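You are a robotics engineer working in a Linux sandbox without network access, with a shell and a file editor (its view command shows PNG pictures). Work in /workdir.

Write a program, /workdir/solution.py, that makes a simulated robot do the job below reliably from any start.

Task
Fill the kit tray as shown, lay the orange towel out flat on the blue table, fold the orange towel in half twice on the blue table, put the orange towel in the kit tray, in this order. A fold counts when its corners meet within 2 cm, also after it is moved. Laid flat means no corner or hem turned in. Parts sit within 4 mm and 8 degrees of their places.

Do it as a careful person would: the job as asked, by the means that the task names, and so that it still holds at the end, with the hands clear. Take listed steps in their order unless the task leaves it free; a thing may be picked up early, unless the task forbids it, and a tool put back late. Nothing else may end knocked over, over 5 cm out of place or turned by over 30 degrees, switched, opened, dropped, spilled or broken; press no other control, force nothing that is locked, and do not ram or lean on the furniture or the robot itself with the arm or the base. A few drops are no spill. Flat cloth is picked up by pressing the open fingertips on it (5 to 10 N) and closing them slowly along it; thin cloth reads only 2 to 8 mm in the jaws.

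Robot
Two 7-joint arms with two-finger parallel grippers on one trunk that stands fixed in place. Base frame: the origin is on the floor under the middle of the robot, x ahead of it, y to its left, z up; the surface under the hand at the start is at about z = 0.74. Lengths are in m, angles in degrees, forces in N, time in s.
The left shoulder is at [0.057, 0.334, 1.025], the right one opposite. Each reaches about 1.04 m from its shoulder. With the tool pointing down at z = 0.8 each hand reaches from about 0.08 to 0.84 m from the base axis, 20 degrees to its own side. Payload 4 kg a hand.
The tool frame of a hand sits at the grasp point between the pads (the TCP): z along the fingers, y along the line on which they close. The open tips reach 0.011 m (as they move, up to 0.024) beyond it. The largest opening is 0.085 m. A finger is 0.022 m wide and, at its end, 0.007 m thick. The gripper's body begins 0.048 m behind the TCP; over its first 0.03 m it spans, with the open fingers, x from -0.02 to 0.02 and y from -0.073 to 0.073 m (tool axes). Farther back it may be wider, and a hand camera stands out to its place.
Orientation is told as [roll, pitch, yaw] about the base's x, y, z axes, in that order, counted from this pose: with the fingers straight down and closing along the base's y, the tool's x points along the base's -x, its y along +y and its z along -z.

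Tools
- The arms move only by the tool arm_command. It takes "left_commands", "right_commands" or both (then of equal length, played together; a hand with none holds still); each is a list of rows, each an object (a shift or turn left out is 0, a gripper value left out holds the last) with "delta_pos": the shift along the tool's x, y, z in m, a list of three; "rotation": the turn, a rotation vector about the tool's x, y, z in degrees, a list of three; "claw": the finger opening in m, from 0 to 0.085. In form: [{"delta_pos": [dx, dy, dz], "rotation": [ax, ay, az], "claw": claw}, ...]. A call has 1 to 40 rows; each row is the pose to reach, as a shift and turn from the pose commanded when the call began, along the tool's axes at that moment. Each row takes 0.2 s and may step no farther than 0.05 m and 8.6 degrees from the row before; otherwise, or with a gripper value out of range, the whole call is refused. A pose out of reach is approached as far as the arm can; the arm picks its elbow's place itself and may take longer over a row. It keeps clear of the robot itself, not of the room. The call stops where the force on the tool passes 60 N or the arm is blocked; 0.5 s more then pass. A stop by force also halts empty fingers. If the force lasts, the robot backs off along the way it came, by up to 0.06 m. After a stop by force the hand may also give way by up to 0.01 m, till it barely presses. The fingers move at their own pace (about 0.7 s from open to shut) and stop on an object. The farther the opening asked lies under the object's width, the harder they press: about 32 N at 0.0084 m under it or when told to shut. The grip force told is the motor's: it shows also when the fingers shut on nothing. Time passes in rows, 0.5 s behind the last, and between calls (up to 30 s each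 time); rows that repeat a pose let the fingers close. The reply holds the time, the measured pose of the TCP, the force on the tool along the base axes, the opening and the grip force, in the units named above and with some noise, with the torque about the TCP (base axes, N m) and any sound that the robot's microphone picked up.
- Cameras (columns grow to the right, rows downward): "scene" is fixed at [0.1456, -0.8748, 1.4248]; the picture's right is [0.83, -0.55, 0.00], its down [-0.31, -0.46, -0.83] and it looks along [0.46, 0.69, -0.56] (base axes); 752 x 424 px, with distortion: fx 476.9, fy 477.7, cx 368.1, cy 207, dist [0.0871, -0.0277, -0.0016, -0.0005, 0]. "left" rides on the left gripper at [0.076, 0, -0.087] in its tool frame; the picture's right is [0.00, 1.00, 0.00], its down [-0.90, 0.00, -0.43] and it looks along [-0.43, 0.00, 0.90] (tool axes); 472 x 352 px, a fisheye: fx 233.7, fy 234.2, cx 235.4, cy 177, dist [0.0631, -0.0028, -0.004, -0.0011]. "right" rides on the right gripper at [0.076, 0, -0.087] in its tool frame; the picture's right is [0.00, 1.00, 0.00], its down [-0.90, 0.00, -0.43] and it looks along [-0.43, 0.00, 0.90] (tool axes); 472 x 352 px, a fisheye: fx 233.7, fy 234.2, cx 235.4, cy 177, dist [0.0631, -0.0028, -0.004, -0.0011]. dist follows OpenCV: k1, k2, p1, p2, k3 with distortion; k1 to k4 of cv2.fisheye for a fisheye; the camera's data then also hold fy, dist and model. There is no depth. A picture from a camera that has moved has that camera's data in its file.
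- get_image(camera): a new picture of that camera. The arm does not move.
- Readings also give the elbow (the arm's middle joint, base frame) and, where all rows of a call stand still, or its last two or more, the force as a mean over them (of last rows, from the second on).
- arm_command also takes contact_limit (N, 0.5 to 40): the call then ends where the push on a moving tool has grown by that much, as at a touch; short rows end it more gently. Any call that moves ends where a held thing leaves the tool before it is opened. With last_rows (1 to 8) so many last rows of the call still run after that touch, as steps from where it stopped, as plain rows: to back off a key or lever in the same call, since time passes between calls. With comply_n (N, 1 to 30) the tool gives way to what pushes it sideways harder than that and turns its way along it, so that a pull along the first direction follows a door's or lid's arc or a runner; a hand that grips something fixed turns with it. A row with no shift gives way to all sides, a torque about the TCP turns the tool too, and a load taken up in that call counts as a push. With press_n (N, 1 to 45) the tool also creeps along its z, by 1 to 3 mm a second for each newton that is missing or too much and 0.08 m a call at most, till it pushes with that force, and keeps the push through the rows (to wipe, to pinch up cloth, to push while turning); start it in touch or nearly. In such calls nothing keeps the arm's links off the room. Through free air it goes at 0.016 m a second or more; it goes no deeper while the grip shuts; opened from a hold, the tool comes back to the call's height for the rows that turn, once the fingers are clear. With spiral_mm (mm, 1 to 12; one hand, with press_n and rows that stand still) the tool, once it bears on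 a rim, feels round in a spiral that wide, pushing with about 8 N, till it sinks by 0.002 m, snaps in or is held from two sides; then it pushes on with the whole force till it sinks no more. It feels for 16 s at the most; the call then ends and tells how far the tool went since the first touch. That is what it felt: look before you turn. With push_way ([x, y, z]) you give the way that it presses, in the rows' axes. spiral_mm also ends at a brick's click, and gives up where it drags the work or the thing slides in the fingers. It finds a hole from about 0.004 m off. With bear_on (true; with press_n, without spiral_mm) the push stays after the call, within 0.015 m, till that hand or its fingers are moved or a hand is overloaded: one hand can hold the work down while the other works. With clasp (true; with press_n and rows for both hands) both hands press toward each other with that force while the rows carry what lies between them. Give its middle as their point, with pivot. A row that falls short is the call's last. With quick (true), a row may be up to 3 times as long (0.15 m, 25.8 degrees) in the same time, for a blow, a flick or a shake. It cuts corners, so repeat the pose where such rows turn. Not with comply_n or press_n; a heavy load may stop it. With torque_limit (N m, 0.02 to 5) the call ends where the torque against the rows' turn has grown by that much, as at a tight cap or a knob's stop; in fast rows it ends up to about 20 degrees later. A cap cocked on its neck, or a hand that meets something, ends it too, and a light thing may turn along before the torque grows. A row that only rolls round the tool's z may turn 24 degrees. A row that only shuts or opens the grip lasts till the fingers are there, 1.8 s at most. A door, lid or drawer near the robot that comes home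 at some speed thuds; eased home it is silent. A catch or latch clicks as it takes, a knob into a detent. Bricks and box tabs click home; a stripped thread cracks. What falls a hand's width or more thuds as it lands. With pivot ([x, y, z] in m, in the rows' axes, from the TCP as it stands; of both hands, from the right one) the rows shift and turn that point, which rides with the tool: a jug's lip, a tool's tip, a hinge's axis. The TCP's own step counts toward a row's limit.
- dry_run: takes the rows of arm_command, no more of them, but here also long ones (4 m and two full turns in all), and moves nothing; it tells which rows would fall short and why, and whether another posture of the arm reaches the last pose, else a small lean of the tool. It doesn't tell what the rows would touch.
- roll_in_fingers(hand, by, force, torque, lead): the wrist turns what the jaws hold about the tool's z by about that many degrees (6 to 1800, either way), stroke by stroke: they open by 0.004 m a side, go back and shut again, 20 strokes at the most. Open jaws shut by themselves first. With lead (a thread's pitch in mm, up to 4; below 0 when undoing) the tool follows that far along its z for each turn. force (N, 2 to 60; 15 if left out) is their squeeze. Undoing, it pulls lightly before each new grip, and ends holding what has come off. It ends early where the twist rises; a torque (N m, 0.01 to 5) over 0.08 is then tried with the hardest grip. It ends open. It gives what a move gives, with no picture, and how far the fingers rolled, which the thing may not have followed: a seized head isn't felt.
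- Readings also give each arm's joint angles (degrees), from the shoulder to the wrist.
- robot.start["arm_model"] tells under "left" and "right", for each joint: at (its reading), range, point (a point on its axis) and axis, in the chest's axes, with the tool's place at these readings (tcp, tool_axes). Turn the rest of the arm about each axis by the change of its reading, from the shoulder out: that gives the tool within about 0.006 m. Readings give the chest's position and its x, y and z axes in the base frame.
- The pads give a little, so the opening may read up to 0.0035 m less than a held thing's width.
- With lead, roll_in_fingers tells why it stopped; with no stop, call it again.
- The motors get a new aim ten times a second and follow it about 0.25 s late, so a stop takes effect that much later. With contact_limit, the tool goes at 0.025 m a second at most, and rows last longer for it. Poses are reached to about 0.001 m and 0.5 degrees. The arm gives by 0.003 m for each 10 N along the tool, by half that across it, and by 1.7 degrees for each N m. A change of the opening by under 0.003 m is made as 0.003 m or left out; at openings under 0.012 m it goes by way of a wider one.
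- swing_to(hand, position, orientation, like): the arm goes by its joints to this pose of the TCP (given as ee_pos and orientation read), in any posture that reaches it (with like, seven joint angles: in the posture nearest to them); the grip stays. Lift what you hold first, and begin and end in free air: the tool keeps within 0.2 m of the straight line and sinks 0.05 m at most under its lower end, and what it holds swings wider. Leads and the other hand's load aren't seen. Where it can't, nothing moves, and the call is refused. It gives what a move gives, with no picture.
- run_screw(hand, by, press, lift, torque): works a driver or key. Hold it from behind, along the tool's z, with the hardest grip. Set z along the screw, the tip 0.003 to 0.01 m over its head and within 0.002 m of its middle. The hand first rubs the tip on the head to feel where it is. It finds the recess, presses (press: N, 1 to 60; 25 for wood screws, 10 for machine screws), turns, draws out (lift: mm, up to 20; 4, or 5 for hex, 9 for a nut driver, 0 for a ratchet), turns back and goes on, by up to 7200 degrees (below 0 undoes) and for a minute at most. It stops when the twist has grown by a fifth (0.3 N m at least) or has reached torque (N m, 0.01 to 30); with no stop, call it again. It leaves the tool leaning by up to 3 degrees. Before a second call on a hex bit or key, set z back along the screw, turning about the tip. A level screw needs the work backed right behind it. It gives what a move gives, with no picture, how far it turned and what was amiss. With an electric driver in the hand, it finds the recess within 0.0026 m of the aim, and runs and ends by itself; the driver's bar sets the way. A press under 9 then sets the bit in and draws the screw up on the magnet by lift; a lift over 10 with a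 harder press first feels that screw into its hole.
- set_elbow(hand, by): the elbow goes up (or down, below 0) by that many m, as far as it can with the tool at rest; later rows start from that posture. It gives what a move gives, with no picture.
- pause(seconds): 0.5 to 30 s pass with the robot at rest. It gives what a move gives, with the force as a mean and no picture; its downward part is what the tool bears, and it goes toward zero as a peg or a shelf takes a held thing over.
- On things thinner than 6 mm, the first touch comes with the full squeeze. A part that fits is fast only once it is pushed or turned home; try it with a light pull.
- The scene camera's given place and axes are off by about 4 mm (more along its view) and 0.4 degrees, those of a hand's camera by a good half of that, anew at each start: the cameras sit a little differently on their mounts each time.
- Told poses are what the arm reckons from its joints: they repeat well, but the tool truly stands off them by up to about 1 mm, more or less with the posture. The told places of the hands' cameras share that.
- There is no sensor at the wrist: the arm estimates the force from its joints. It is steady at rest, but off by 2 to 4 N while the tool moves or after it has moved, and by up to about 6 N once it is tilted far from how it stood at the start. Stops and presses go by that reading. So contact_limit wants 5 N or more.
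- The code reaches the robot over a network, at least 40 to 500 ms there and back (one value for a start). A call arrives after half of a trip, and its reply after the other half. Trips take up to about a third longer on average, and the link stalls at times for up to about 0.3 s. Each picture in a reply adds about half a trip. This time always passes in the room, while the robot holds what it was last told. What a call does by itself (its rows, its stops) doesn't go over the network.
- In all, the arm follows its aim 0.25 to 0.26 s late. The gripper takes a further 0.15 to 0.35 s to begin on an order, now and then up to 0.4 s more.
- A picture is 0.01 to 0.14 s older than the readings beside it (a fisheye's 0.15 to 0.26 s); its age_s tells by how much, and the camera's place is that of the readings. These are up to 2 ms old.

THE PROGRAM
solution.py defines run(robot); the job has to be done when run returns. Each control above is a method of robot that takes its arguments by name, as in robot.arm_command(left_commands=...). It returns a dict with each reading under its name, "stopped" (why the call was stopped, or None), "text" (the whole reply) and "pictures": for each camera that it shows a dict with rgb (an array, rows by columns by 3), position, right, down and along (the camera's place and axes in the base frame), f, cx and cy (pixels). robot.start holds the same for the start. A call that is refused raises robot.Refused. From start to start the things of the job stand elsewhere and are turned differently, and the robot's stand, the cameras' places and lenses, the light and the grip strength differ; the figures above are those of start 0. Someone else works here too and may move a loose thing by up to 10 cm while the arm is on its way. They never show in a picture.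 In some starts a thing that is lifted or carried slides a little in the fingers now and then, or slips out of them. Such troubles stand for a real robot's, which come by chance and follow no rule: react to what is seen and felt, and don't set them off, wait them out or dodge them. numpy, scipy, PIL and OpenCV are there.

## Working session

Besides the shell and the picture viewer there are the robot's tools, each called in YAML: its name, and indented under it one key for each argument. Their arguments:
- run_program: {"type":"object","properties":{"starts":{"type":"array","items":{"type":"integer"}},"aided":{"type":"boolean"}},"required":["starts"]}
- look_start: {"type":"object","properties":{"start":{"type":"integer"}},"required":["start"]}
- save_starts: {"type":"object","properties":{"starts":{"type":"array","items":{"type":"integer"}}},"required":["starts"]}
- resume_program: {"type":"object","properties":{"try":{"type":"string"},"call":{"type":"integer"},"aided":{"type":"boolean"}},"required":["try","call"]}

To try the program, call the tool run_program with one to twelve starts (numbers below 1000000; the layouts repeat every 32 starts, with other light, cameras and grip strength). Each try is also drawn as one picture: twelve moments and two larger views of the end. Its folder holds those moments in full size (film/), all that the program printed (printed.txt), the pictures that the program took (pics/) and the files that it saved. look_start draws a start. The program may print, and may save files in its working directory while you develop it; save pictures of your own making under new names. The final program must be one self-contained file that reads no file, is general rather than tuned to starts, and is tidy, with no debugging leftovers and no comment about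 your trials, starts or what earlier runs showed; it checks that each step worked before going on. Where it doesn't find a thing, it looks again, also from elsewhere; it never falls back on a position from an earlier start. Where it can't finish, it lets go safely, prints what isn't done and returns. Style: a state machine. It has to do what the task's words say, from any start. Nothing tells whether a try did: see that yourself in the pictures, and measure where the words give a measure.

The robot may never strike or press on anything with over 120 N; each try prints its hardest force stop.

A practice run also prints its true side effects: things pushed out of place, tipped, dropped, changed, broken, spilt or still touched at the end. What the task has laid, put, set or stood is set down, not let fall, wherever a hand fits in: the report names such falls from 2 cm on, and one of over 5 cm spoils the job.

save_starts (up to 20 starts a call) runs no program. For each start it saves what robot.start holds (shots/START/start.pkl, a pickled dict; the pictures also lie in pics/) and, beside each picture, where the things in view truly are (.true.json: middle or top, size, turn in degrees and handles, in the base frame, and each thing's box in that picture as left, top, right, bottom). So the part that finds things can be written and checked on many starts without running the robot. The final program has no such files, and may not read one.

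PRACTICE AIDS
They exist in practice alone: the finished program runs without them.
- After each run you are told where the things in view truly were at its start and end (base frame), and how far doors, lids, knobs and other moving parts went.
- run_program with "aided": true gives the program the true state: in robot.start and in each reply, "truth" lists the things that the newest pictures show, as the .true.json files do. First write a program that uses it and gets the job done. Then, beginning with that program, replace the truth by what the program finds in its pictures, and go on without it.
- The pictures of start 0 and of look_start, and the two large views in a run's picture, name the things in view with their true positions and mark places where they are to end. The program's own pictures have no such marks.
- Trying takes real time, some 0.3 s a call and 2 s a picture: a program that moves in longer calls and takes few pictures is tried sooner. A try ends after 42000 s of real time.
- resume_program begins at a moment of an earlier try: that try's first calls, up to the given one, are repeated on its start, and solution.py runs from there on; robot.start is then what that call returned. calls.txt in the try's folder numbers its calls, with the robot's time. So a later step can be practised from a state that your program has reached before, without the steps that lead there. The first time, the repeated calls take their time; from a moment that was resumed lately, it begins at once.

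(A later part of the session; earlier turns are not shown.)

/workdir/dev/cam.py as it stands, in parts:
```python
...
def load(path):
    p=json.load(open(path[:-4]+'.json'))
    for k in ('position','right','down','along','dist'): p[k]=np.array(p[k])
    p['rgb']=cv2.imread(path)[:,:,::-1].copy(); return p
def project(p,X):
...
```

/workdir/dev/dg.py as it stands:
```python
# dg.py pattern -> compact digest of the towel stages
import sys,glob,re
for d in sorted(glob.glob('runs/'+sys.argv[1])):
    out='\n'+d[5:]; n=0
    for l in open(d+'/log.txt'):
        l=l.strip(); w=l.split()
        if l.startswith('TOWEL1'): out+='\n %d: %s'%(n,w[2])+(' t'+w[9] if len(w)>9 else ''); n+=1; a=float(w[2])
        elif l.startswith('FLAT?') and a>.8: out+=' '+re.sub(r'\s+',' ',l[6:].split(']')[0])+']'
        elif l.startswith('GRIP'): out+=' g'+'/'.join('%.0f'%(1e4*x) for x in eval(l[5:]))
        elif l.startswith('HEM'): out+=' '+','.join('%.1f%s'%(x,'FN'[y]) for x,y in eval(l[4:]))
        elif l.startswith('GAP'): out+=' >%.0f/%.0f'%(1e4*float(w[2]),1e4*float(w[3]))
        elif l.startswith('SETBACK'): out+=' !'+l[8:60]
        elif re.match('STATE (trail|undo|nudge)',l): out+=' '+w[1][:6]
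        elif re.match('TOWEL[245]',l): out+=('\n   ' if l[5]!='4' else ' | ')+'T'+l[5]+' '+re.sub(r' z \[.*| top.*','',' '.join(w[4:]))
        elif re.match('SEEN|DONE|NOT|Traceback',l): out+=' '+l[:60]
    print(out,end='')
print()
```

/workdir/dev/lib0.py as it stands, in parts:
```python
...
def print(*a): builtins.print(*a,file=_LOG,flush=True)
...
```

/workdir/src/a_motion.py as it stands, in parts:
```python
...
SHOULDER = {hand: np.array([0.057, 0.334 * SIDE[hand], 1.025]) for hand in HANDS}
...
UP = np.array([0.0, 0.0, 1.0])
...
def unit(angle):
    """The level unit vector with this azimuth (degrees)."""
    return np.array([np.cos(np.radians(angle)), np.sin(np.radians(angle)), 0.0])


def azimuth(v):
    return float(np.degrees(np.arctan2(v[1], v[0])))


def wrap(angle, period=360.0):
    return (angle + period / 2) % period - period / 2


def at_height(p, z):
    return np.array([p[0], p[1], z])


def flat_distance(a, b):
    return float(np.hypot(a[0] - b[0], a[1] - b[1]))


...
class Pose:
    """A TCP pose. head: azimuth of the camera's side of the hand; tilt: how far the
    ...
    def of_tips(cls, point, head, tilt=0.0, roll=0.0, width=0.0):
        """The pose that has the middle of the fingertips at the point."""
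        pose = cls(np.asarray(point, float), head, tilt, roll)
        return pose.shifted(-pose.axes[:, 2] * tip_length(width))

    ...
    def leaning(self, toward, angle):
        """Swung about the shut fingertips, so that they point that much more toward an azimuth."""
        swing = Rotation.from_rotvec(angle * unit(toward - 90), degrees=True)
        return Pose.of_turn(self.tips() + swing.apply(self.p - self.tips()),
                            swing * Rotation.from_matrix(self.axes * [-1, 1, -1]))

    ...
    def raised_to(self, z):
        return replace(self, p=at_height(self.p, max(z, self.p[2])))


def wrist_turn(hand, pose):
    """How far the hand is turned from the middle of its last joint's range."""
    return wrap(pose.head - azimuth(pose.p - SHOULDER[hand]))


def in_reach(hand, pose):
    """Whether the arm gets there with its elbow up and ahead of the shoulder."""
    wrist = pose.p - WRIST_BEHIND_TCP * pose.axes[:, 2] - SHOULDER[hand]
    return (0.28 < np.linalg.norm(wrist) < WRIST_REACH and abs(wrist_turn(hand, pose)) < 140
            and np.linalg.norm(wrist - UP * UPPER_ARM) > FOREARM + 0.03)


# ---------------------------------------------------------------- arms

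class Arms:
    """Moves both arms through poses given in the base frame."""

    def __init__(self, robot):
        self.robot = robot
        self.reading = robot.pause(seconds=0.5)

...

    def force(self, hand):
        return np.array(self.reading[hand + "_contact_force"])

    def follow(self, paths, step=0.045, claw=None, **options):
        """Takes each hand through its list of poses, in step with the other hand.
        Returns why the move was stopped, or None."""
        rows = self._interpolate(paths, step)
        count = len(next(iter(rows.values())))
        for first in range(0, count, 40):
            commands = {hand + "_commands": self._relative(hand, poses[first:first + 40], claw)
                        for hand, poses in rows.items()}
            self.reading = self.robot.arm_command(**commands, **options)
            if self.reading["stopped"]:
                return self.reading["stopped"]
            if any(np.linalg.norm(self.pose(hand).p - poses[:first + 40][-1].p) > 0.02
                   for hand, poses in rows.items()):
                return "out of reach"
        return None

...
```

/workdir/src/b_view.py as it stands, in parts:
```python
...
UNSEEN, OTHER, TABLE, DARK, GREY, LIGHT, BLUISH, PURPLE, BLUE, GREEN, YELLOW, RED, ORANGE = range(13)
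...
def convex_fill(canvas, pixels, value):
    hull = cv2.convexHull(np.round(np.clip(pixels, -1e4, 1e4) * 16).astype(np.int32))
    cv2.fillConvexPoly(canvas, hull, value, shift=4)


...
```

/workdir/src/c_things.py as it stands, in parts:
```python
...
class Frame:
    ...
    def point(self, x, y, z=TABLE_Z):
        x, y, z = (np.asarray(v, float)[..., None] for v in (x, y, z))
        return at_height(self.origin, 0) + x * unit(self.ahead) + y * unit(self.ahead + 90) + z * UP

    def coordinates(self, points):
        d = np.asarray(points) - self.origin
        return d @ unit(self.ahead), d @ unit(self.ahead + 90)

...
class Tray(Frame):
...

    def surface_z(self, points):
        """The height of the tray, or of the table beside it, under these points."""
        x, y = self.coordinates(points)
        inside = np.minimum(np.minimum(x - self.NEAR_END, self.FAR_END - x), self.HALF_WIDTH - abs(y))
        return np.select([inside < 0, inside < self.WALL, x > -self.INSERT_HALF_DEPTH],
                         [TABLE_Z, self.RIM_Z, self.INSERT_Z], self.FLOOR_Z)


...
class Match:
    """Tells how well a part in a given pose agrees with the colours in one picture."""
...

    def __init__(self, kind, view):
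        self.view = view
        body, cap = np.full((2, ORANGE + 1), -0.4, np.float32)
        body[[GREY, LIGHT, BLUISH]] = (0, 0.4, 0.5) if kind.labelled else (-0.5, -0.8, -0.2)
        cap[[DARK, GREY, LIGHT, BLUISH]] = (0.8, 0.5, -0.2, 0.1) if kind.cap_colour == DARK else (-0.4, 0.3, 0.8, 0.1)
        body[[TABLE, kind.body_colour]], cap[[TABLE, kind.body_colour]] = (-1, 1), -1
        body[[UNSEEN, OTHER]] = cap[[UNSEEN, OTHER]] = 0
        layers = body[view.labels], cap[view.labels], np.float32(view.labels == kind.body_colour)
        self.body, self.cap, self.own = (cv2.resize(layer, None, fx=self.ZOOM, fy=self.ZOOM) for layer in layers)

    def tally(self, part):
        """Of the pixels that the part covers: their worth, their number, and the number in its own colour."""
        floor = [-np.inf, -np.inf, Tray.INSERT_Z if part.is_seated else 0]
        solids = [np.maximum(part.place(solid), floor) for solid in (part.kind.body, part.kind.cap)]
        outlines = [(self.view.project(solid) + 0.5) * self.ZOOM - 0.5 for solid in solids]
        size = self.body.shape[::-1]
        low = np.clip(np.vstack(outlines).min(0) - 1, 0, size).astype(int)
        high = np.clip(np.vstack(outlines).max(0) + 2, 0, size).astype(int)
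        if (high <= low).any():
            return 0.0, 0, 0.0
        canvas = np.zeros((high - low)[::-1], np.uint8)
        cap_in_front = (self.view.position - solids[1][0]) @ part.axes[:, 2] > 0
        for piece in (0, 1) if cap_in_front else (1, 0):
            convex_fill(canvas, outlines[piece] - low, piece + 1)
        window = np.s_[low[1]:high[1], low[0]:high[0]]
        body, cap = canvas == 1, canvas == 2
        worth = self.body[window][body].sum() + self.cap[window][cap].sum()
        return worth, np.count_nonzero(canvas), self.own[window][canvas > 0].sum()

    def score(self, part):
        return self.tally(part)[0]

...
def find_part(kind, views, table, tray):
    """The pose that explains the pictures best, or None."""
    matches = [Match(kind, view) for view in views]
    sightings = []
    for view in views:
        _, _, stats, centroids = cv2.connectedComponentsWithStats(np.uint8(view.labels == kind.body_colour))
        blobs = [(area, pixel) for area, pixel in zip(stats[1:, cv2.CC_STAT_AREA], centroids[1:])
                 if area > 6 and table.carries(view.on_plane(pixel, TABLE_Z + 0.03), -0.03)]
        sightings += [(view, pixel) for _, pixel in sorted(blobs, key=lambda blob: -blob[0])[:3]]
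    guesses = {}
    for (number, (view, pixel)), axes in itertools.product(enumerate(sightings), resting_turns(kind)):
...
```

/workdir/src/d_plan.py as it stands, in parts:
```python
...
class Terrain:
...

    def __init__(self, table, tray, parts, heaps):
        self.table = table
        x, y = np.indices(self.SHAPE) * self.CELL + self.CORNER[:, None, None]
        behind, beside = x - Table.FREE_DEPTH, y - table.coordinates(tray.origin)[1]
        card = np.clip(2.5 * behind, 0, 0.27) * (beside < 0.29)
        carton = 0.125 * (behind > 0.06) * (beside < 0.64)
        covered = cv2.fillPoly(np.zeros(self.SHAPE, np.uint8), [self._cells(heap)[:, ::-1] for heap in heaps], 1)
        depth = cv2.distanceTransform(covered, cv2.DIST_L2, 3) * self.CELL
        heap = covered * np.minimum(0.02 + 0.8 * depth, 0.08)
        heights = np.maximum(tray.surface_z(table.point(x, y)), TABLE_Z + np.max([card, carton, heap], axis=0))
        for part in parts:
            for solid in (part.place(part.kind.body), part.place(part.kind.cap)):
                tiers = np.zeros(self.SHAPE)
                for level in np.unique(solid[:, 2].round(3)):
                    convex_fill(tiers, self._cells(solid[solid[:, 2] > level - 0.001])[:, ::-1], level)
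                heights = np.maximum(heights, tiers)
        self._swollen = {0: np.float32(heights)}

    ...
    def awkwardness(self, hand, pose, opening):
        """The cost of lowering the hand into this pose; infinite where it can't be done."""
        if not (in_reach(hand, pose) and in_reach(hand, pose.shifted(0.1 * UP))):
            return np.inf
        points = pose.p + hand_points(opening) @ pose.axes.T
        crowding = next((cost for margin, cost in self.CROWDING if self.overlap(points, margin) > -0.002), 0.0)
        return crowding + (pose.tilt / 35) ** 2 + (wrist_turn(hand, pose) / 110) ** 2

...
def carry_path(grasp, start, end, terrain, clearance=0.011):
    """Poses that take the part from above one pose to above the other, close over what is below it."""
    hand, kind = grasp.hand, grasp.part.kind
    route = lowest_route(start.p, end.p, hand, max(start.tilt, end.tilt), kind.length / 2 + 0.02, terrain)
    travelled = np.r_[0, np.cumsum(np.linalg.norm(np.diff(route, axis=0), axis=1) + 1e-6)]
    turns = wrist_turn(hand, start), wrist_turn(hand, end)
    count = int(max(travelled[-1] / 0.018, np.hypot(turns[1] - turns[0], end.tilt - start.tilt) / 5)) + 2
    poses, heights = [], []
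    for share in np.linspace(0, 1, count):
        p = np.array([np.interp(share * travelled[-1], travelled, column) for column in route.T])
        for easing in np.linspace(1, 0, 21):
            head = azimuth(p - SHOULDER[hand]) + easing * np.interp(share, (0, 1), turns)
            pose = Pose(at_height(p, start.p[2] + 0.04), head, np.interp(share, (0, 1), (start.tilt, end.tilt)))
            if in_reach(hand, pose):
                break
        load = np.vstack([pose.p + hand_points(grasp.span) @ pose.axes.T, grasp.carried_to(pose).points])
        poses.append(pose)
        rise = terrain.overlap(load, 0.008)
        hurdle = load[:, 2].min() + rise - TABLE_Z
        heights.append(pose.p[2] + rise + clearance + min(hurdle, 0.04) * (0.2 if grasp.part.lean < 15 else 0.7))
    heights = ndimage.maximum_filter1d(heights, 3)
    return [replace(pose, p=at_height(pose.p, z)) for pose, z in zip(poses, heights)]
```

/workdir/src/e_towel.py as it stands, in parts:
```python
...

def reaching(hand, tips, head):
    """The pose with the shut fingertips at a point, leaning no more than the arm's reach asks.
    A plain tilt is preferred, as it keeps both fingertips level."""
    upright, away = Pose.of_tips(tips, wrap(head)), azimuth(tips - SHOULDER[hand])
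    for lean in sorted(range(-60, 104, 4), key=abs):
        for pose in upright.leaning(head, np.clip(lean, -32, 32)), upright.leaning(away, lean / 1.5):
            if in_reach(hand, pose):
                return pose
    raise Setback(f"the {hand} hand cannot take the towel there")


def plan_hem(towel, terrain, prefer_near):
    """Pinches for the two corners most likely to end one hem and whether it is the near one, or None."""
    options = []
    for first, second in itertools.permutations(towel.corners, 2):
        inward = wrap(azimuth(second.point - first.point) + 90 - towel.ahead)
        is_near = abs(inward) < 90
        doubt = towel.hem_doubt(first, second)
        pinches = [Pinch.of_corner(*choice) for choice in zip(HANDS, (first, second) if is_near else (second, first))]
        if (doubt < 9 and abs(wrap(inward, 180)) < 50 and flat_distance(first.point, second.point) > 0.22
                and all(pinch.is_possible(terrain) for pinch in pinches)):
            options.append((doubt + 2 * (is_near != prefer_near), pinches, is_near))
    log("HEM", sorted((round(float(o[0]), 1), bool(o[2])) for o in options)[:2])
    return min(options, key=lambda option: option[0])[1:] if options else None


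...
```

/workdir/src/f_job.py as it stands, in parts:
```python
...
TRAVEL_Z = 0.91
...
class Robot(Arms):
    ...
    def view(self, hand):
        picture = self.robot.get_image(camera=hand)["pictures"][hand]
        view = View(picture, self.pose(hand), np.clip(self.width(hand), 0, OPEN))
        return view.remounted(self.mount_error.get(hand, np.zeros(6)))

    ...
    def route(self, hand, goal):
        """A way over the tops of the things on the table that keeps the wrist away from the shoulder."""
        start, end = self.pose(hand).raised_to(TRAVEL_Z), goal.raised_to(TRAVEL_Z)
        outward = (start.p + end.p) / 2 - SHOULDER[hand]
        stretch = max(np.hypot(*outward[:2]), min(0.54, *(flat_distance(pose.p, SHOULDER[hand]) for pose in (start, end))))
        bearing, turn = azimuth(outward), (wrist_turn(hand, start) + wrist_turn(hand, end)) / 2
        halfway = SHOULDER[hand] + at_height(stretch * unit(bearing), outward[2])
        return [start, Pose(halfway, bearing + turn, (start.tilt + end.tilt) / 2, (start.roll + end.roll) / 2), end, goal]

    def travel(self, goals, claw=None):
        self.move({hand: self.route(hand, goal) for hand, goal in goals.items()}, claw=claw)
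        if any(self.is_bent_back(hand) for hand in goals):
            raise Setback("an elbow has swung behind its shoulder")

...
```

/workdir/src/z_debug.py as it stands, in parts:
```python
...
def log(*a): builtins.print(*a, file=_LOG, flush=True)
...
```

```bash
cd /workdir && grep -v '^   #' runs/042_start38/log.txt | grep -v '^STATE\|survey\|TRAY' | tail -60 | cut -c1-130
```

```text
PLAN right <0.702 -0.210 0.766 h42 t0 r0> <0.487 0.100 0.766 h164 t0 r0> 1.8493317243257716 False
PART scent again q0.72 [ 0.   1.  -0.5] lean 90/90 
CARRY 25 [0.011 0.011 0.011 0.011 0.011 0.053 0.079 0.061 0.011]
PART scent close [-0.3 -0.9 -0.5] lean 90/90 
PLAN right <0.478 0.102 0.768 h164 t-35 r0> <0.487 0.085 0.798 h44 t55 r0> 5.819335354739543 False
PART scent again q0.66 [ 2.2 -0.5 -0.5] lean 90/90 
CARRY 31 [0.014 0.023 0.03  0.037 0.042 0.046 0.048 0.048 0.048 0.047 0.044]
PART scent close [ 0.  -0.5  0. ] lean 0/0 
PLAN right <0.495 0.093 0.800 h45 t20 r0> <0.784 -0.421 0.808 h54 t20 r0> 2.758690063142371 True
PART scent again q0.76 [-1.5  0.   0. ] lean 0/0 
CARRY 39 [0.011 0.011 0.04  0.011 0.011 0.011 0.011 0.011 0.011 0.049 0.016 0.016 0.047]
PART scent held [-0.3 -0.9  0.4] lean 0/1 
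DEPTH 0.2
DEPTH 0.2
PART scent close SEATED [ 1.2 -0.7  0. ] lean 0/0 
PART wax p close [ 0.3 -0.7  0. ] lean 0/0 
PLAN right <0.478 -0.002 0.787 h45 t20 r0> <0.780 -0.469 0.795 h39 t20 r0> 1.3597148899120088 True
PART wax p again q0.17 [ -0.2 -10.2   0. ] lean 0/0 
SETBACK the wax pot has moved
PART wax p close [ 0.6 -0.7  0. ] lean 0/0 
PLAN right <0.487 0.054 0.787 h45 t20 r0> <0.780 -0.470 0.795 h39 t20 r0> 1.3567553438801552 True
PART wax p again q0.63 [-0.  -0.2  0. ] lean 0/0 
CARRY 39 [0.011 0.011 0.011 0.011 0.011 0.011 0.011 0.049 0.05  0.016 0.016 0.047 0.047]
PART wax p held [-0.1 -0.   0.9] lean 0/0 
DEPTH 0.5
DEPTH 0.5
PART wax p close SEATED [ 1.  -0.4  0. ] lean 0/0 
PART appli close [ 2.5 -0.6  0. ] lean 0/0 yaw -2
PLAN left <0.496 0.339 0.793 h-8 t0 r0> <0.499 -0.003 0.793 h-67 t0 r0> 3.4663116111181473 False
PART appli again q0.47 [ 4.3 -1.1  0. ] lean 0/0 yaw 2
CARRY 21 [0.011 0.011 0.011 0.011 0.011 0.011 0.011]
PART appli close [0.1 0.2 0. ] lean 0/0 yaw -2
PLAN right <0.497 -0.000 0.793 h22 t10 r0> <0.775 -0.524 0.801 h-6 t10 r0> 2.3900804627423646 True
PART appli again q0.78 [-0.7 -0.1  0. ] lean 0/0 yaw -0
CARRY 37 [0.011 0.011 0.011 0.011 0.011 0.011 0.049 0.049 0.016 0.016 0.016 0.049 0.049]
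SETBACK a move ended early (stopped in row 25 (right hand): the held thing left the tool; the commanded pose is now the measured o
PART appli close [-1.3  0.3  0. ] lean 90/90 yaw 75
PLAN right <0.661 -0.377 0.770 h-90 t-35 r0> <0.686 -0.231 0.793 h9 t55 r0> 4.679309320026848 False
SETBACK a move ended early (out of reach)
PART appli close [-1.2  0.3  0. ] lean 90/90 yaw 75
PLAN right <0.661 -0.377 0.770 h-90 t-35 r0> <0.686 -0.231 0.793 h9 t55 r0> 4.679302590904889 False
SETBACK a move ended early (out of reach)
PART appli close [-1.1  0.4  0. ] lean 90/90 yaw 74
PLAN right <0.661 -0.377 0.770 h-91 t-35 r0> <0.711 -0.231 0.793 h9 t55 r0> 4.686484534014495 False
SETBACK a move ended early (out of reach)
PART appli close [-1.1  0.1  0. ] lean 90/90 yaw 75
PLAN right <0.661 -0.377 0.770 h-90 t-35 r0> <0.686 -0.231 0.793 h9 t55 r0> 4.678994202684679 False
SETBACK a move ended early (out of reach)
PART appli close [-1.2  0.3  0. ] lean 90/90 yaw 75
PLAN right <0.661 -0.377 0.770 h-90 t-35 r0> <0.711 -0.231 0.793 h9 t55 r0> 4.679286343790848 False
SETBACK a move ended early (out of reach)
PART appli close [-1.4  0.4  0. ] lean 90/90 yaw 74
PLAN right <0.660 -0.377 0.770 h-91 t-35 r0> <0.711 -0.231 0.793 h9 t55 r0> 4.693675416182929 False
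SETBACK a move ended early (out of reach)
PART appli close [-1.3  0.4  0. ] lean 90/90 yaw 75
PLAN right <0.661 -0.377 0.770 h-90 t-35 r0> <0.686 -0.231 0.793 h9 t55 r0> 4.679341539460168 False
SETBACK a move ended early (out of reach)
PART appli close [-1.2  0.3  0. ] lean 90/90 yaw 75
PLAN right <0.661 -0.377 0.770 h-90 t-35 r0> <0.686 -0.231 0.793 h9 t55 r0> 4.679263452133456 False
SETBACK a move ended early (out of reach)
```

```bash
cd /workdir && grep -n -B6 'out of reach' runs/042_start38/log.txt | head -12 | cut -c1-420; grep -n -B4 'SETBACK.*out of reach' runs/041_start37/log.txt | head -12 | cut -c1-420; for d in runs/0[234]*; do n=$(grep -c 'SETBACK.*held thing left\|SETBACK.*slipped' $d/log.txt 2>/dev/null); [ "$n" != "0" ] && [ -n "$n" ] && echo -n "$d:$n "; done
```

```text
549-   #357 908.0 r [0.6942, -0.322, 0.9396] [0.0, -4.9, -136.6] F [2.0, -0.8, 1.1] w 0.0851 0.0 q [-9, 59, -42, 39, 38, 94, 28]  
550-   #358 909.2 r [0.6942, -0.3219, 0.9398] [0.0, -4.9, -136.6] F [2.0, -0.8, 1.2] w 0.0851 0.1 q [-9, 59, -42, 39, 38, 94, 28]  
551-   #359 pic right
552-PART appli close [-1.3  0.3  0. ] lean 90/90 yaw 75
553-PLAN right <0.661 -0.377 0.770 h-90 t-35 r0> <0.686 -0.231 0.793 h9 t55 r0> 4.679309320026848 False
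554-STATE pick_part
555:   #360 915.2 r [0.6817, -0.3413, 0.9295] [0.1, -15.4, 176.1] F [1.3, 0.7, -1.1] w 0.0724 0.2 q [-4, 71, -34, 9, 31, 117, -6]  ['right hand out of reach, approached as far as the arm can: row 9 (row 9: joint 6 at its end (1 is at the shoulder); short by 0.003 m and 6.0 degrees)']
556:SETBACK a move ended early (out of reach)
--
578-   #375 950.6 r [0.6937, -0.3207, 0.9396] [0.1, -4.8, -136.5] F [2.1, -1.2, 0.5] w 0.0851 0.1 q [-8, 58, -38, 40, 33, 93, 29]  
579-   #376 951.7 r [0.6937, -0.3208, 0.9395] [0.1, -4.8, -136.6] F [2.2, -1.2, 0.5] w 0.0851 0.0 q [-8, 58, -38, 40, 33, 93, 29]  
580-   #377 pic right
99-   #64 149.0 l [0.6869, -0.1736, 0.7753] [-0.1, -34.7, 4.8] F [0.7, 0.3, 2.2] w 0.0364 37.3 q [45, 72, -13, 42, 51, 54, 102]  
100-STATE carry_part
101-CARRY 34 [0.012 0.054 0.036 0.018 0.018 0.018 0.018 0.017 0.014 0.011 0.008 0.003]
102-   #65 151.6 l [0.6843, -0.1693, 0.8272] [-0.4, -32.1, 22.4] F [0.2, 0.0, 0.0] w 0.0364 36.7 q [50, 84, -12, 2, 43, 83, 107]  ['left hand out of reach, approached as far as the arm can: row 6 (row 6: joint 4 at its end (1 is at the shoulder); short by 0.002 m and 7.0 degrees)']
103:SETBACK a move ended early (out of reach)
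runs/021_start0:1 runs/023_start0:1 runs/023_start12:1 runs/023_start13:1 runs/024_start0:1 runs/026_start4:1 runs/026_start5:1 runs/027_start10:3 runs/027_start26:1 runs/027_start3:1 runs/027_start31:1 runs/027_start7:1 runs/036_start14:1 runs/036_start16:1 runs/036_start17:2 runs/036_start9:1 runs/041_start37:2 runs/041_start40:1 runs/041_start44:1 runs/042_start37:2 runs/042_start38:2 runs/042_start44:1 
```

View /workdir/runs/042_start37/film.png

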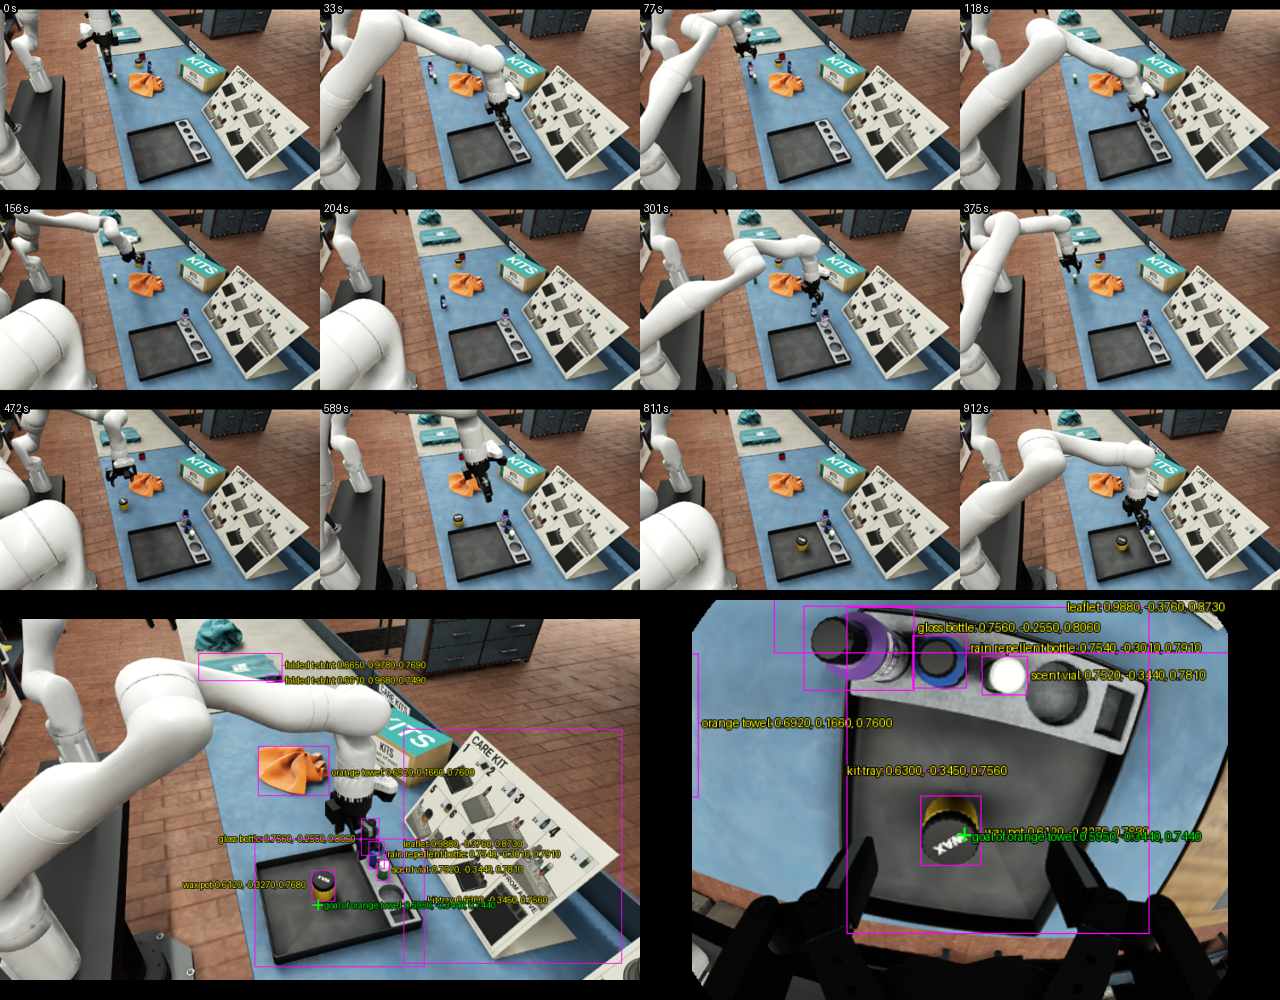

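```bash
cd /workdir && python3 dev/dg.py "042_*" | cut -c1-200 | grep -v '^042_start3[78]' | head -120
```

```text
042_start33
 0: 0.35 t78 4.0N,8.3F g41/41 >23/32
 1: 0.95 t9 [342 327 338 342] 2.8N,7.7F g49/35 >43/32
 2: 0.98 t8 [340 339 341 342] g49/41
   T2 360 176 L (2 -15) R (-9 -2) g128 | T4 181 180 (-1 -10) (1 -8) (10 -6) MAX 12 g133
   T5 184 185 (-14 -11) (-16 -9) (-3 -1) MAX 18 undo_b g64 g75 trail_
 3: 0.30 t48 3.7N,8.8F g41/41 >41/35
 4: 0.46 t27 4.5F,4.7N g43/61 >43/49
 5: 0.54 t19 6.3N,8.2F g61/41 >43/41
 6: 0.55 t33 3.4N,9.4F g43/52 >43/41
 7: 0.96 t14 [340 332 341 338] g43/41
   T2 364 175 L (5 -16) R (-8 -5) g113 | T4 178 178 (6 -8) (2 -10) (10 -6) MAX 12 g104
   T5 184 180 (-3 -7) (-8 -4) (-8 -1) MAX 9
042_start35
 0: 0.33 t75 4.8N,9.3F g44/31 >44/31
 1: 0.98 t9 [338 335 341 342] g44/31
   T2 359 175 L (0 -15) R (-5 -2) g109 | T4 181 177 (0 -14) (6 -9) (11 -7) MAX 14 g127
   T5 180 186 (-9 -9) (-9 -4) (-16 26) MAX 36 undo_b g73 g88 trail_
 2: 0.48 t28 2.6N,8.1F g39/65 g47 >36/47
 3: 0.48 t20 2.6F,3.9N g39/39 >36/39
 4: 0.44 t25 3.1N,8.4F g44/44 >39/39
 5: 0.53 t22 2.0N,7.6N g44/44 >44/39
 6: 0.54 t21 2.5N,5.6F g44/44 >44/39
 7: 0.53 t21 4.2N,5.6F g68/44 g60 >39/44
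042_start36
 0: 0.32 t76 3.6N,8.1F g60/31 >47/29
 1: 0.95 t10 [335 337 343 342] g44/36
   T2 359 175 L (-6 -17) R (-9 -3) g81 | T4 182 183 (-4 -12) (3 -4) (11 -1) MAX 19 g112
   T5 183 186 (-14 -12) (-13 -5) (-6 0) MAX 18 undo_b g75 g81 trail_
 2: 0.32 t49 5.4N,7.1N g60/47 >31/36
 3: 0.35 t38 6.5N,8.1N g57/44 >47/39
 4: 0.35 t36 6.4N,6.5F g36/39 >31/39
 5: 0.36 t36 6.9N,7.6N g36/57 >31/23
 6: 0.37 t45 6.7N,8.5F g36/65 g39 >31/31
 7: 0.35 t44 5.5N,6.0F g57/60 >31/44
042_start39
 0: 0.34 t75  g32 trail_
 1: 0.45 t36 4.2N,6.4N g32/48 >27/44
 2: 0.85 t21 [336 326 258 338] 3.3F,3.8N g40/32 >40/32
 3: 0.96 t12 [338 339 337 332] g32/40
   T2 358 172 L (0 -14) R (-12 -4) g88 | T4 179 188 (-3 -13) (8 -9) (18 -2) MAX 24 g101
   T5 193 186 (-11 -13) (-4 -10) (3 4) MAX 22 undo_b g61 trail_
 4: 0.53 t40 6.1N,7.8F g44/32 >40/27
 5: 0.97 t9 [337 334 339 338] g40/27
   T2 358 174 L (-1 -16) R (-3 -5) g105 | T4 177 175 (0 -10) (3 -9) (6 -4) MAX 10 g107
   T5 192 179 (-5 -11) (-4 -7) (-3 2) MAX 13
042_start40
 0: 0.33 t76 4.8N,10.7F g43/29 >41/23
 1: 0.95 t11 [339 327 338 342] 2.8N,8.0F g49/29 >43/29
 2: 0.97 t11 [341 337 340 342] g43/29
   T2 360 175 L (1 -16) R (-7 -3) g84 | T4 182 177 (0 -9) (3 -6) (10 -3) MAX 12 g125
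   T5 183 186 (-6 -8) (-6 -4) (-9 6) MAX 14 undo_b g64 g87 trail_
 3: 0.32 t41 3.8N,8.7F g52/43 >43/41
 4: 0.33 t53 5.7N,9.0F g41/49 >35/43
 5: 0.39 t44 5.9N,8.0F g49/61 >43/41
 6: 0.38 t36 6.1F,9.1N g32/52 >32/49
 7: 0.79 t28 3.1N,5.1F g43/29 >41/29
042_start42
 0: 0.34 t75 5.8N g48/33 >48/24
 1: 0.97 t9 [341 330 338 340] g45/39
   T2 361 176 L (5 -21) R (-8 -8) g93 | T4 185 182 (4 -12) (9 -9) (17 -0) MAX 18 g129
   T5 180 191 (-3 -12) (-5 -6) (-1 9) MAX 21 undo_b g33 trail_
 2: 0.46 t29 5.5N,7.5F g48/33 >45/27
 3: 0.90 t31 [317 314 338 335] 3.4F,5.4N g27/45 >27/45
 4: 0.97 t10 [339 340 339 336] g48/36
   T2 361 173 L (-0 -16) R (-9 -10) g87 | T4 180 191 (-2 -7) (10 -6) (20 5) MAX 25 g108
   T5 189 182 (-4 -6) (2 -1) (6 8) MAX 17
042_start43
 0: 0.34 t77 5.2N,8.0F g44/31 >44/27
 1: 0.97 t11 [339 334 341 340] g41/31
   T2 358 175 L (-1 -14) R (-4 -1) g105 | T4 183 175 (-2 -13) (6 -4) (10 -2) MAX 16 g119
   T5 183 187 (-7 -12) (-1 -5) (5 3) MAX 19 undo_b g37 trail_
 2: 0.48 t34 7.2N,8.5N g31/48 >31/44
 3: 0.91 t28 [337 308 323 335] 3.5F,4.7N g41/24 >41/24
 4: 0.97 t10 [338 338 341 335] g27/41
   T2 359 173 L (-3 -11) R (-12 -6) g105 | T4 180 185 (-4 -12) (5 -9) (15 -2) MAX 21 g92
   T5 187 186 (-18 -15) (-9 -12) (-3 2) MAX 23
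042_start44 !the wax pot has moved !a move ended early (stopped in row 34 (right hand):  !the applicator block does not go into its pocket
 0: 0.34 t74 4.5N,10.2F g45/38 >38/32
 1: 0.96 t9 [343 332 337 342] g45/38
   T2 360 175 L (0 -20) R (-9 -5) g90 | T4 182 178 (3 -5) (-2 -4) (7 0) MAX 10 g125
   T5 189 186 (-7 -1) (-12 1) (-15 9) MAX 17 undo_b g80 g70 trail_
 2: 0.64 t51 1.2N,6.1N g48/35 >45/35
 3: 0.97 t11 [342 335 341 342] g45/35
   T2 358 177 L (6 -17) R (-6 -5) g90 | T4 186 182 (3 -6) (12 3) (18 8) MAX 20 g112
   T5 201 184 (2 -5) (9 2) (16 4) MAX 17
042_start50
 0: 0.34 t80 4.2N,10.1F g43/32 >40/29
 1: 0.96 t13 [341 332 341 342] g40/36
   T2 360 177 L (1 -15) R (-4 -5) g112 | T4 184 174 (0 -13) (7 -7) (12 -3) MAX 16 g122
   T5 177 190 (-8 -13) (-10 -6) (-4 3) MAX 16 undo_b g47 trail_
 2: 0.41 t30  g47 trail_
 3: 0.52 t23 10.9F g40/58 >36/47
 4: 0.96 t17 [339 335 315 303] 3.7N,5.4F g40/32 >40/32
 5: 0.97 t9 [341 335 339 338] g40/40
   T2 368 174 L (2 -15) R (-13 -7) g83 | T4 185 183 (1 -13) (7 -7) (17 1) MAX 21 g108
   T5 183 191 (-4 -13) (11 -7) (11 6) MAX 24
042_start51 !the gloss bottle does not go into its pocket !the wax pot has moved
 0: 0.35 t75 3.2N,9.0F g37/32 >23/28
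 1: 0.96 t12 [341 327 341 342] 2.8N,7.9F g48/37 >44/37
 2: 0.98 t9 [342 337 341 344] g44/28
   T2 365 177 L (5 -18) R (-8 -5) g85 | T4 187 181 (2 -8) (9 -4) (16 1) MAX 17 g120
   T5 180 193 (-1 -7) (-1 -4) (4 9) MAX 17 undo_b g71 g76 trail_
 3: 0.31 t42 5.7N,7.5N g37/39 >37/37
 4: 0.33 t44 3.4N,9.3F g37/69 g37 >37/32
 5: 0.33 t49 6.7N,7.8F g53/108 g87 >48/76
 6: 0.33 t45 10.5N g39/76 g87 >37/80
 7: 0.32 t46 6.8F,8.8N g28/80 g87 >28/80
```

```bash
cd /workdir && cat > /tmp/a1.py <<'E'
import glob,re,pickle,numpy as np
np.set_printoptions(precision=0,suppress=True,linewidth=200)
for d in sorted(glob.glob('runs/042_*')):
    S=pickle.load(open(d+'/views.pkl','rb')); n=None; last=None; rec={}
    C=lambda n:np.array(S[n]['truth']['orange towel']['own_corners'])*1e3
    for l in open(d+'/log.txt'):
        if (m:=re.match(r'\s+#(\d+) pic',l)): n=int(m[1])
        elif (m:=re.match(r'\s+#(\d+) [\d.]+ l (\[.*?\]) (\[.*?\])',l)):
            last=np.array(eval(m[2]))*1e3,eval(m[3])
            if 'gl' in rec: rec.setdefault('rel',last)
        elif l.startswith('TOWEL1'):
            c=C(n); mid=c.mean(0); order=[np.argmax((c-mid)[:,:2]@v) for v in ([1,1],[-1,1],[-1,-1],[1,-1])]
        elif l.startswith('TOWEL2'): rec={'t2':C(n)[order]}
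        elif l.startswith('GRIP') and 't2' in rec: rec.setdefault('pin',last)
        elif l.startswith('GLANCE') and 't2' in rec: rec['gl']=C(n)[order]; rec['glp']=last; rec['txt']=l[9:].strip()
        elif l.startswith('TOWEL4'):
            t4=C(n)[order]; t2=rec['t2']; g=rec['gl']
            yaw=np.arctan2(*(t2[0]-t2[3])[:2]); R=np.array([[np.cos(yaw),-np.sin(yaw)],[np.sin(yaw),np.cos(yaw)]]); f=lambda v:R@v[:2]
            print(d[-2:],'yaw %.0f'%np.degrees(yaw),'top-pinch',f(t2[0]-rec['pin'][0]),'air',f(g[0]-rec['glp'][0]),'end',f(t4[0]-rec['rel'][0]),'| bot moved',f(g[3]-t2[3]),f(t4[3]-g[3]),'bot-rel',f(t4[3]-rec['rel'][0]),'=',f(t4[3]-t4[0]),'tilt',rec['pin'][1][:2],rec['rel'][1][:2]); rec={}
E
python3 /tmp/a1.py
```

```text
33 yaw -1 top-pinch [71. 47.] air [59. 34.] end [ 69. -41.] | bot moved [0. 5.] [ 1. -7.] bot-rel [ 78. -48.] = [10. -6.] tilt [9.3, 0.4] [0.1, -0.1]
33 yaw -4 top-pinch [70. 44.] air [53. 36.] end [ 69. -42.] | bot moved [0. 1.] [ 1. -5.] bot-rel [ 79. -48.] = [10. -7.] tilt [9.4, 0.4] [-0.1, -0.1]
35 yaw 1 top-pinch [70. 43.] air [61. 25.] end [ 68. -41.] | bot moved [-0.  4.] [ 0. -5.] bot-rel [ 78. -49.] = [10. -8.] tilt [9.0, 0.8] [0.0, -0.1]
36 yaw -3 top-pinch [70. 48.] air [63. 28.] end [ 66. -45.] | bot moved [0. 5.] [-1. -8.] bot-rel [ 77. -47.] = [11. -2.] tilt [9.0, 0.6] [-0.3, 0.1]
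39 yaw 1 top-pinch [69. 44.] air [59. 23.] end [ 66. -38.] | bot moved [-0.  4.] [ 2. -2.] bot-rel [ 84. -40.] = [18. -2.] tilt [9.1, 0.2] [-0.1, -0.2]
39 yaw 0 top-pinch [72. 45.] air [52. 38.] end [ 71. -41.] | bot moved [1. 5.] [-1. -5.] bot-rel [ 77. -45.] = [ 6. -4.] tilt [9.0, 0.1] [-0.5, 0.1]
40 yaw -0 top-pinch [69. 44.] air [62. 29.] end [ 70. -44.] | bot moved [1. 3.] [ 1. -4.] bot-rel [ 80. -47.] = [10. -3.] tilt [9.4, 0.8] [0.1, -0.2]
42 yaw 1 top-pinch [68. 46.] air [53. 38.] end [ 67. -44.] | bot moved [1. 5.] [ 2. -4.] bot-rel [ 84. -45.] = [17. -1.] tilt [9.4, 0.4] [-0.3, 0.1]
42 yaw -1 top-pinch [69. 42.] air [66. 11.] end [ 64. -44.] | bot moved [0. 4.] [ 1. -1.] bot-rel [ 84. -40.] = [20.  5.] tilt [9.4, 0.4] [-0.2, -0.3]
43 yaw -1 top-pinch [67. 46.] air [63. 16.] end [ 65. -47.] | bot moved [0. 5.] [-1. -9.] bot-rel [ 75. -50.] = [10. -3.] tilt [9.3, 0.8] [0.0, 0.3]
43 yaw 1 top-pinch [70. 43.] air [56. 30.] end [ 71. -37.] | bot moved [-0.  5.] [ 5. -4.] bot-rel [ 86. -39.] = [15. -2.] tilt [9.4, 0.5] [0.0, -0.1]
44 yaw -3 top-pinch [67. 45.] air [50. 40.] end [ 68. -45.] | bot moved [0. 1.] [-0. -5.] bot-rel [ 75. -46.] = [ 7. -0.] tilt [9.3, 0.8] [-0.1, 4.3]
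44 yaw -1 top-pinch [64. 46.] air [39. 46.] end [ 64. -48.] | bot moved [0. 3.] [-0. -4.] bot-rel [ 82. -41.] = [18.  7.] tilt [9.0, 0.5] [-0.3, 4.0]
50 yaw -3 top-pinch [68. 45.] air [61. 24.] end [ 67. -44.] | bot moved [1. 3.] [-0. -7.] bot-rel [ 78. -48.] = [12. -4.] tilt [9.6, 0.6] [-0.2, -0.1]
50 yaw -0 top-pinch [70. 42.] air [70. 17.] end [ 69. -43.] | bot moved [0. 3.] [ 1. -7.] bot-rel [ 86. -43.] = [17. -0.] tilt [9.6, 0.5] [-0.2, 0.0]
51 yaw -1 top-pinch [68. 45.] air [47. 44.] end [ 66. -44.] | bot moved [0. 4.] [-0. -5.] bot-rel [ 82. -44.] = [16.  1.] tilt [8.9, 0.7] [-0.1, 0.1]
```

```bash
cd /workdir && cp -r src old/src_042 && cat > /tmp/ed.py <<'E'
import re
def sub(f,a,b,n=1):
    s=open('src/'+f).read(); assert s.count(a)>=1,(f,a); assert n==0 or s.count(a)==n,(f,a,s.count(a)); open('src/'+f,'w').write(s.replace(a,b))
def between(f,a,b,new):
    s=open('src/'+f).read(); i=s.index(a); j=s.index(b,i) if b else len(s); open('src/'+f,'w').write(s[:i]+new+s[j:])
E
cp /tmp/ed.py dev/ed.py; cat > /tmp/e1.py <<'E'
exec(open('dev/ed.py').read())
sub('a_motion.py','''

# ---------------------------------------------------------------- arms
''','''

def within_reach(hand, pose):
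    """The pose, leaning about the fingertips no more than the arm's reach asks.
    A plain tilt is preferred, as it keeps both fingertips level."""
    away = azimuth(pose.p - SHOULDER[hand])
    choices = (pose.leaning(*swing) for lean in sorted(range(-60, 104, 4), key=abs)
               for swing in ((pose.head, np.clip(lean, -32, 32)), (away, lean / 1.5)))
    return next((choice for choice in choices if in_reach(hand, choice)), pose)


def reaching(hand, tips, head):
    """The most upright pose that has the shut fingertips at a point."""
    return within_reach(hand, Pose.of_tips(tips, wrap(head)))


# ---------------------------------------------------------------- arms
''')
between('a_motion.py','    def force(self','    def follow','')
between('e_towel.py','def reaching','def plan_hem','')
# colour evidence on the tray's dark floor
sub('c_things.py','def __init__(self, kind, view):','def __init__(self, kind, view, tray):')
sub('c_things.py','''        layers = body[view.labels], cap[view.labels], np.float32(view.labels == kind.body_colour)
''','''        bed = np.zeros_like(view.labels)
        convex_fill(bed, view.project(tray.bed_corners()), 1)
        dark_anyway = bed & np.isin(view.labels, (DARK, GREY))
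        layers = [np.minimum(worth[view.labels], 1 - dark_anyway) for worth in (body, cap)]
        layers.append(np.float32(view.labels == kind.body_colour))
''')
sub('c_things.py','''    def surface_z(self''','''    def bed_corners(self):
        """Of the dark open compartment, at the height of its rim."""
        return self.point([self.NEAR_END, -self.INSERT_HALF_DEPTH] * 2,
                          [self.HALF_WIDTH] * 2 + [-self.HALF_WIDTH] * 2, self.RIM_Z)

    def bed_holds(self, points):
        x, y = self.coordinates(points)
        return x.min() > self.NEAR_END and x.max() < -self.INSERT_HALF_DEPTH and abs(y).max() < self.HALF_WIDTH

    def surface_z(self''')
sub('c_things.py','their worth, their number, and the number in its own colour','their worth, how many tell anything, how many have its colour')
between('c_things.py','        body, cap = canvas == 1','    def score','''        worths = np.r_[self.body[window][canvas == 1], self.cap[window][canvas == 2]]
        return worths.sum(), np.count_nonzero(worths), self.own[window][canvas > 0].sum()

''')
sub('c_things.py','Match(kind, view) for','Match(kind, view, tray) for')
# shunned poses
sub('d_plan.py','''    def __init__(self, table, tray, parts, heaps):
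        self.table = table
''','''    def __init__(self, table, tray, parts, heaps, failed_poses):
        self.table, self.failed_poses = table, failed_poses
''')
sub('d_plan.py','''        return crowding + (pose.tilt''','''        failures = sum(flat_distance(pose.p, failed.p) < 0.03 and abs(pose.axes - failed.axes).max() < 0.15
                       for failed in self.failed_poses)
        return crowding + 1.5 * failures + (pose.tilt''')
between('d_plan.py','        for easing in np.linspace(1, 0, 21)','        load = ','''        bearing, turn = azimuth(p - SHOULDER[hand]), np.interp(share, (0, 1), turns)
        tilt = np.interp(share, (0, 1), (start.tilt, end.tilt))
        eased = [Pose(at_height(p, start.p[2] + 0.05), bearing + less, tilt) for less in np.linspace(turn, 0, 21)]
        pose = next((pose for pose in eased if in_reach(hand, pose)), None) or within_reach(hand, eased[0])
''')
between('f_job.py','        start, end = self.pose(hand).raised_to(TRAVEL_Z), goal','    def travel','''        ends = self.pose(hand).raised_to(TRAVEL_Z), goal.raised_to(TRAVEL_Z)
        closest = min(0.54, *(flat_distance(pose.p, SHOULDER[hand]) for pose in ends))
        knots = [[*pose.p - SHOULDER[hand], wrist_turn(hand, pose), pose.tilt, pose.roll] for pose in ends]
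        poses = []
        for x, y, z, turn, tilt, roll in np.linspace(*knots, 5):
            bearing, stretch = azimuth((x, y)), max(np.hypot(x, y), closest)
            poses.append(Pose(SHOULDER[hand] + stretch * unit(bearing) + z * UP, bearing + turn, tilt, roll))
        return [*(within_reach(hand, pose) for pose in poses), goal]

''')
E
python3 /tmp/e1.py; grep -h 'SETBACK' runs/036_*/log.txt runs/04[12]_*/log.txt | cut -c1-110 | sed 's/row [0-9]*//' | sort | uniq -c | sort -rn; grep -B12 -A3 'SETBACK the tray has moved' runs/042_start38/log.txt | cut -c1-170
```

```text
     33 SETBACK a move ended early (out of reach)
     15 SETBACK the wax pot has moved
     10 SETBACK a move ended early (stopped in  (right hand): the held thing left the tool; the commanded pose i
      2 SETBACK the towel has slipped out
      2 SETBACK the rain repellent bottle does not go into its pocket
      2 SETBACK the applicator block has moved
      2 SETBACK the applicator block does not go into its pocket
      1 SETBACK the tray has moved
      1 SETBACK the gloss bottle does not go into its pocket
      1 SETBACK a move ended early (stopped in  (right hand): the held thing left the tool; the commanded pose is
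      1 SETBACK a move ended early (stopped in  (left hand): the held thing left the tool; the commanded pose is 
      1 SETBACK a move ended early (stopped in  (left hand): the force on the tool changed by as much as was aske
   #126 319.6 r [0.4976, 0.121, 0.8381] [-0.3, 9.9, -134.9] F [0.9, -0.5, -0.5] w 0.0444 0.0 q [40, 48, -11, 75, 11, 48, -8]  
   #127 322.3 r [0.4975, 0.1202, 0.7945] [0.2, 10.1, -134.8] F [1.4, -1.5, 1.2] w 0.0444 0.1 q [41, 51, -10, 77, 12, 43, -9] {'contact_limit': 12} 
   #128 324.5 r [0.4975, 0.1204, 0.7951] [0.2, 10.1, -134.8] F [1.3, -1.5, 1.2] w 0.0217 34.1 q [41, 51, -10, 77, 12, 43, -9]  
STATE carry_part
CARRY 42 [0.011 0.011 0.037 0.039 0.011 0.011 0.011 0.011 0.011 0.011 0.049 0.016 0.025 0.047]
   #129 333.5 r [0.672, -0.4473, 0.8187] [0.2, 10.1, 115.8] F [1.1, 2.1, -1.7] w 0.0217 33.9 q [4, 52, 21, 72, -10, 53, -50]  
   #130 335.9 r [0.7526, -0.4851, 0.8424] [0.3, 9.8, 105.4] F [-1.3, -0.7, 0.0] w 0.0217 40.1 q [-2, 65, 23, 37, -13, 76, -60]  
STATE insert_part
   #131 337.0 r [0.7526, -0.4846, 0.8423] [0.2, 9.8, 105.5] F [-0.3, -1.1, -0.1] w 0.0217 40.2 q [-2, 65, 23, 38, -13, 76, -60]  
   #132 pic right
TRAY share 0.11 [ 1.  -1.3] -0.9
PART scent held [ 5.1 -8.6 32.8] lean 0/8 
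SETBACK the tray has moved
STATE recover
   #133 342.4 r [0.7475, -0.3052, 0.8203] [-0.1, 9.9, -177.9] F [3.2, -4.4, 0.1] w 0.0217 41.0 q [2, 56, 0, 59, 0, 55, 0]  
   #134 344.5 r [0.7475, -0.3054, 0.8045] [-0.2, 9.9, -178.0] F [1.1, -1.5, -1.2] w 0.0217 40.0 q [2, 57, 0, 60, -1, 53, 0] {'contact_limit': 7} ["stopped in row 5 (right
```

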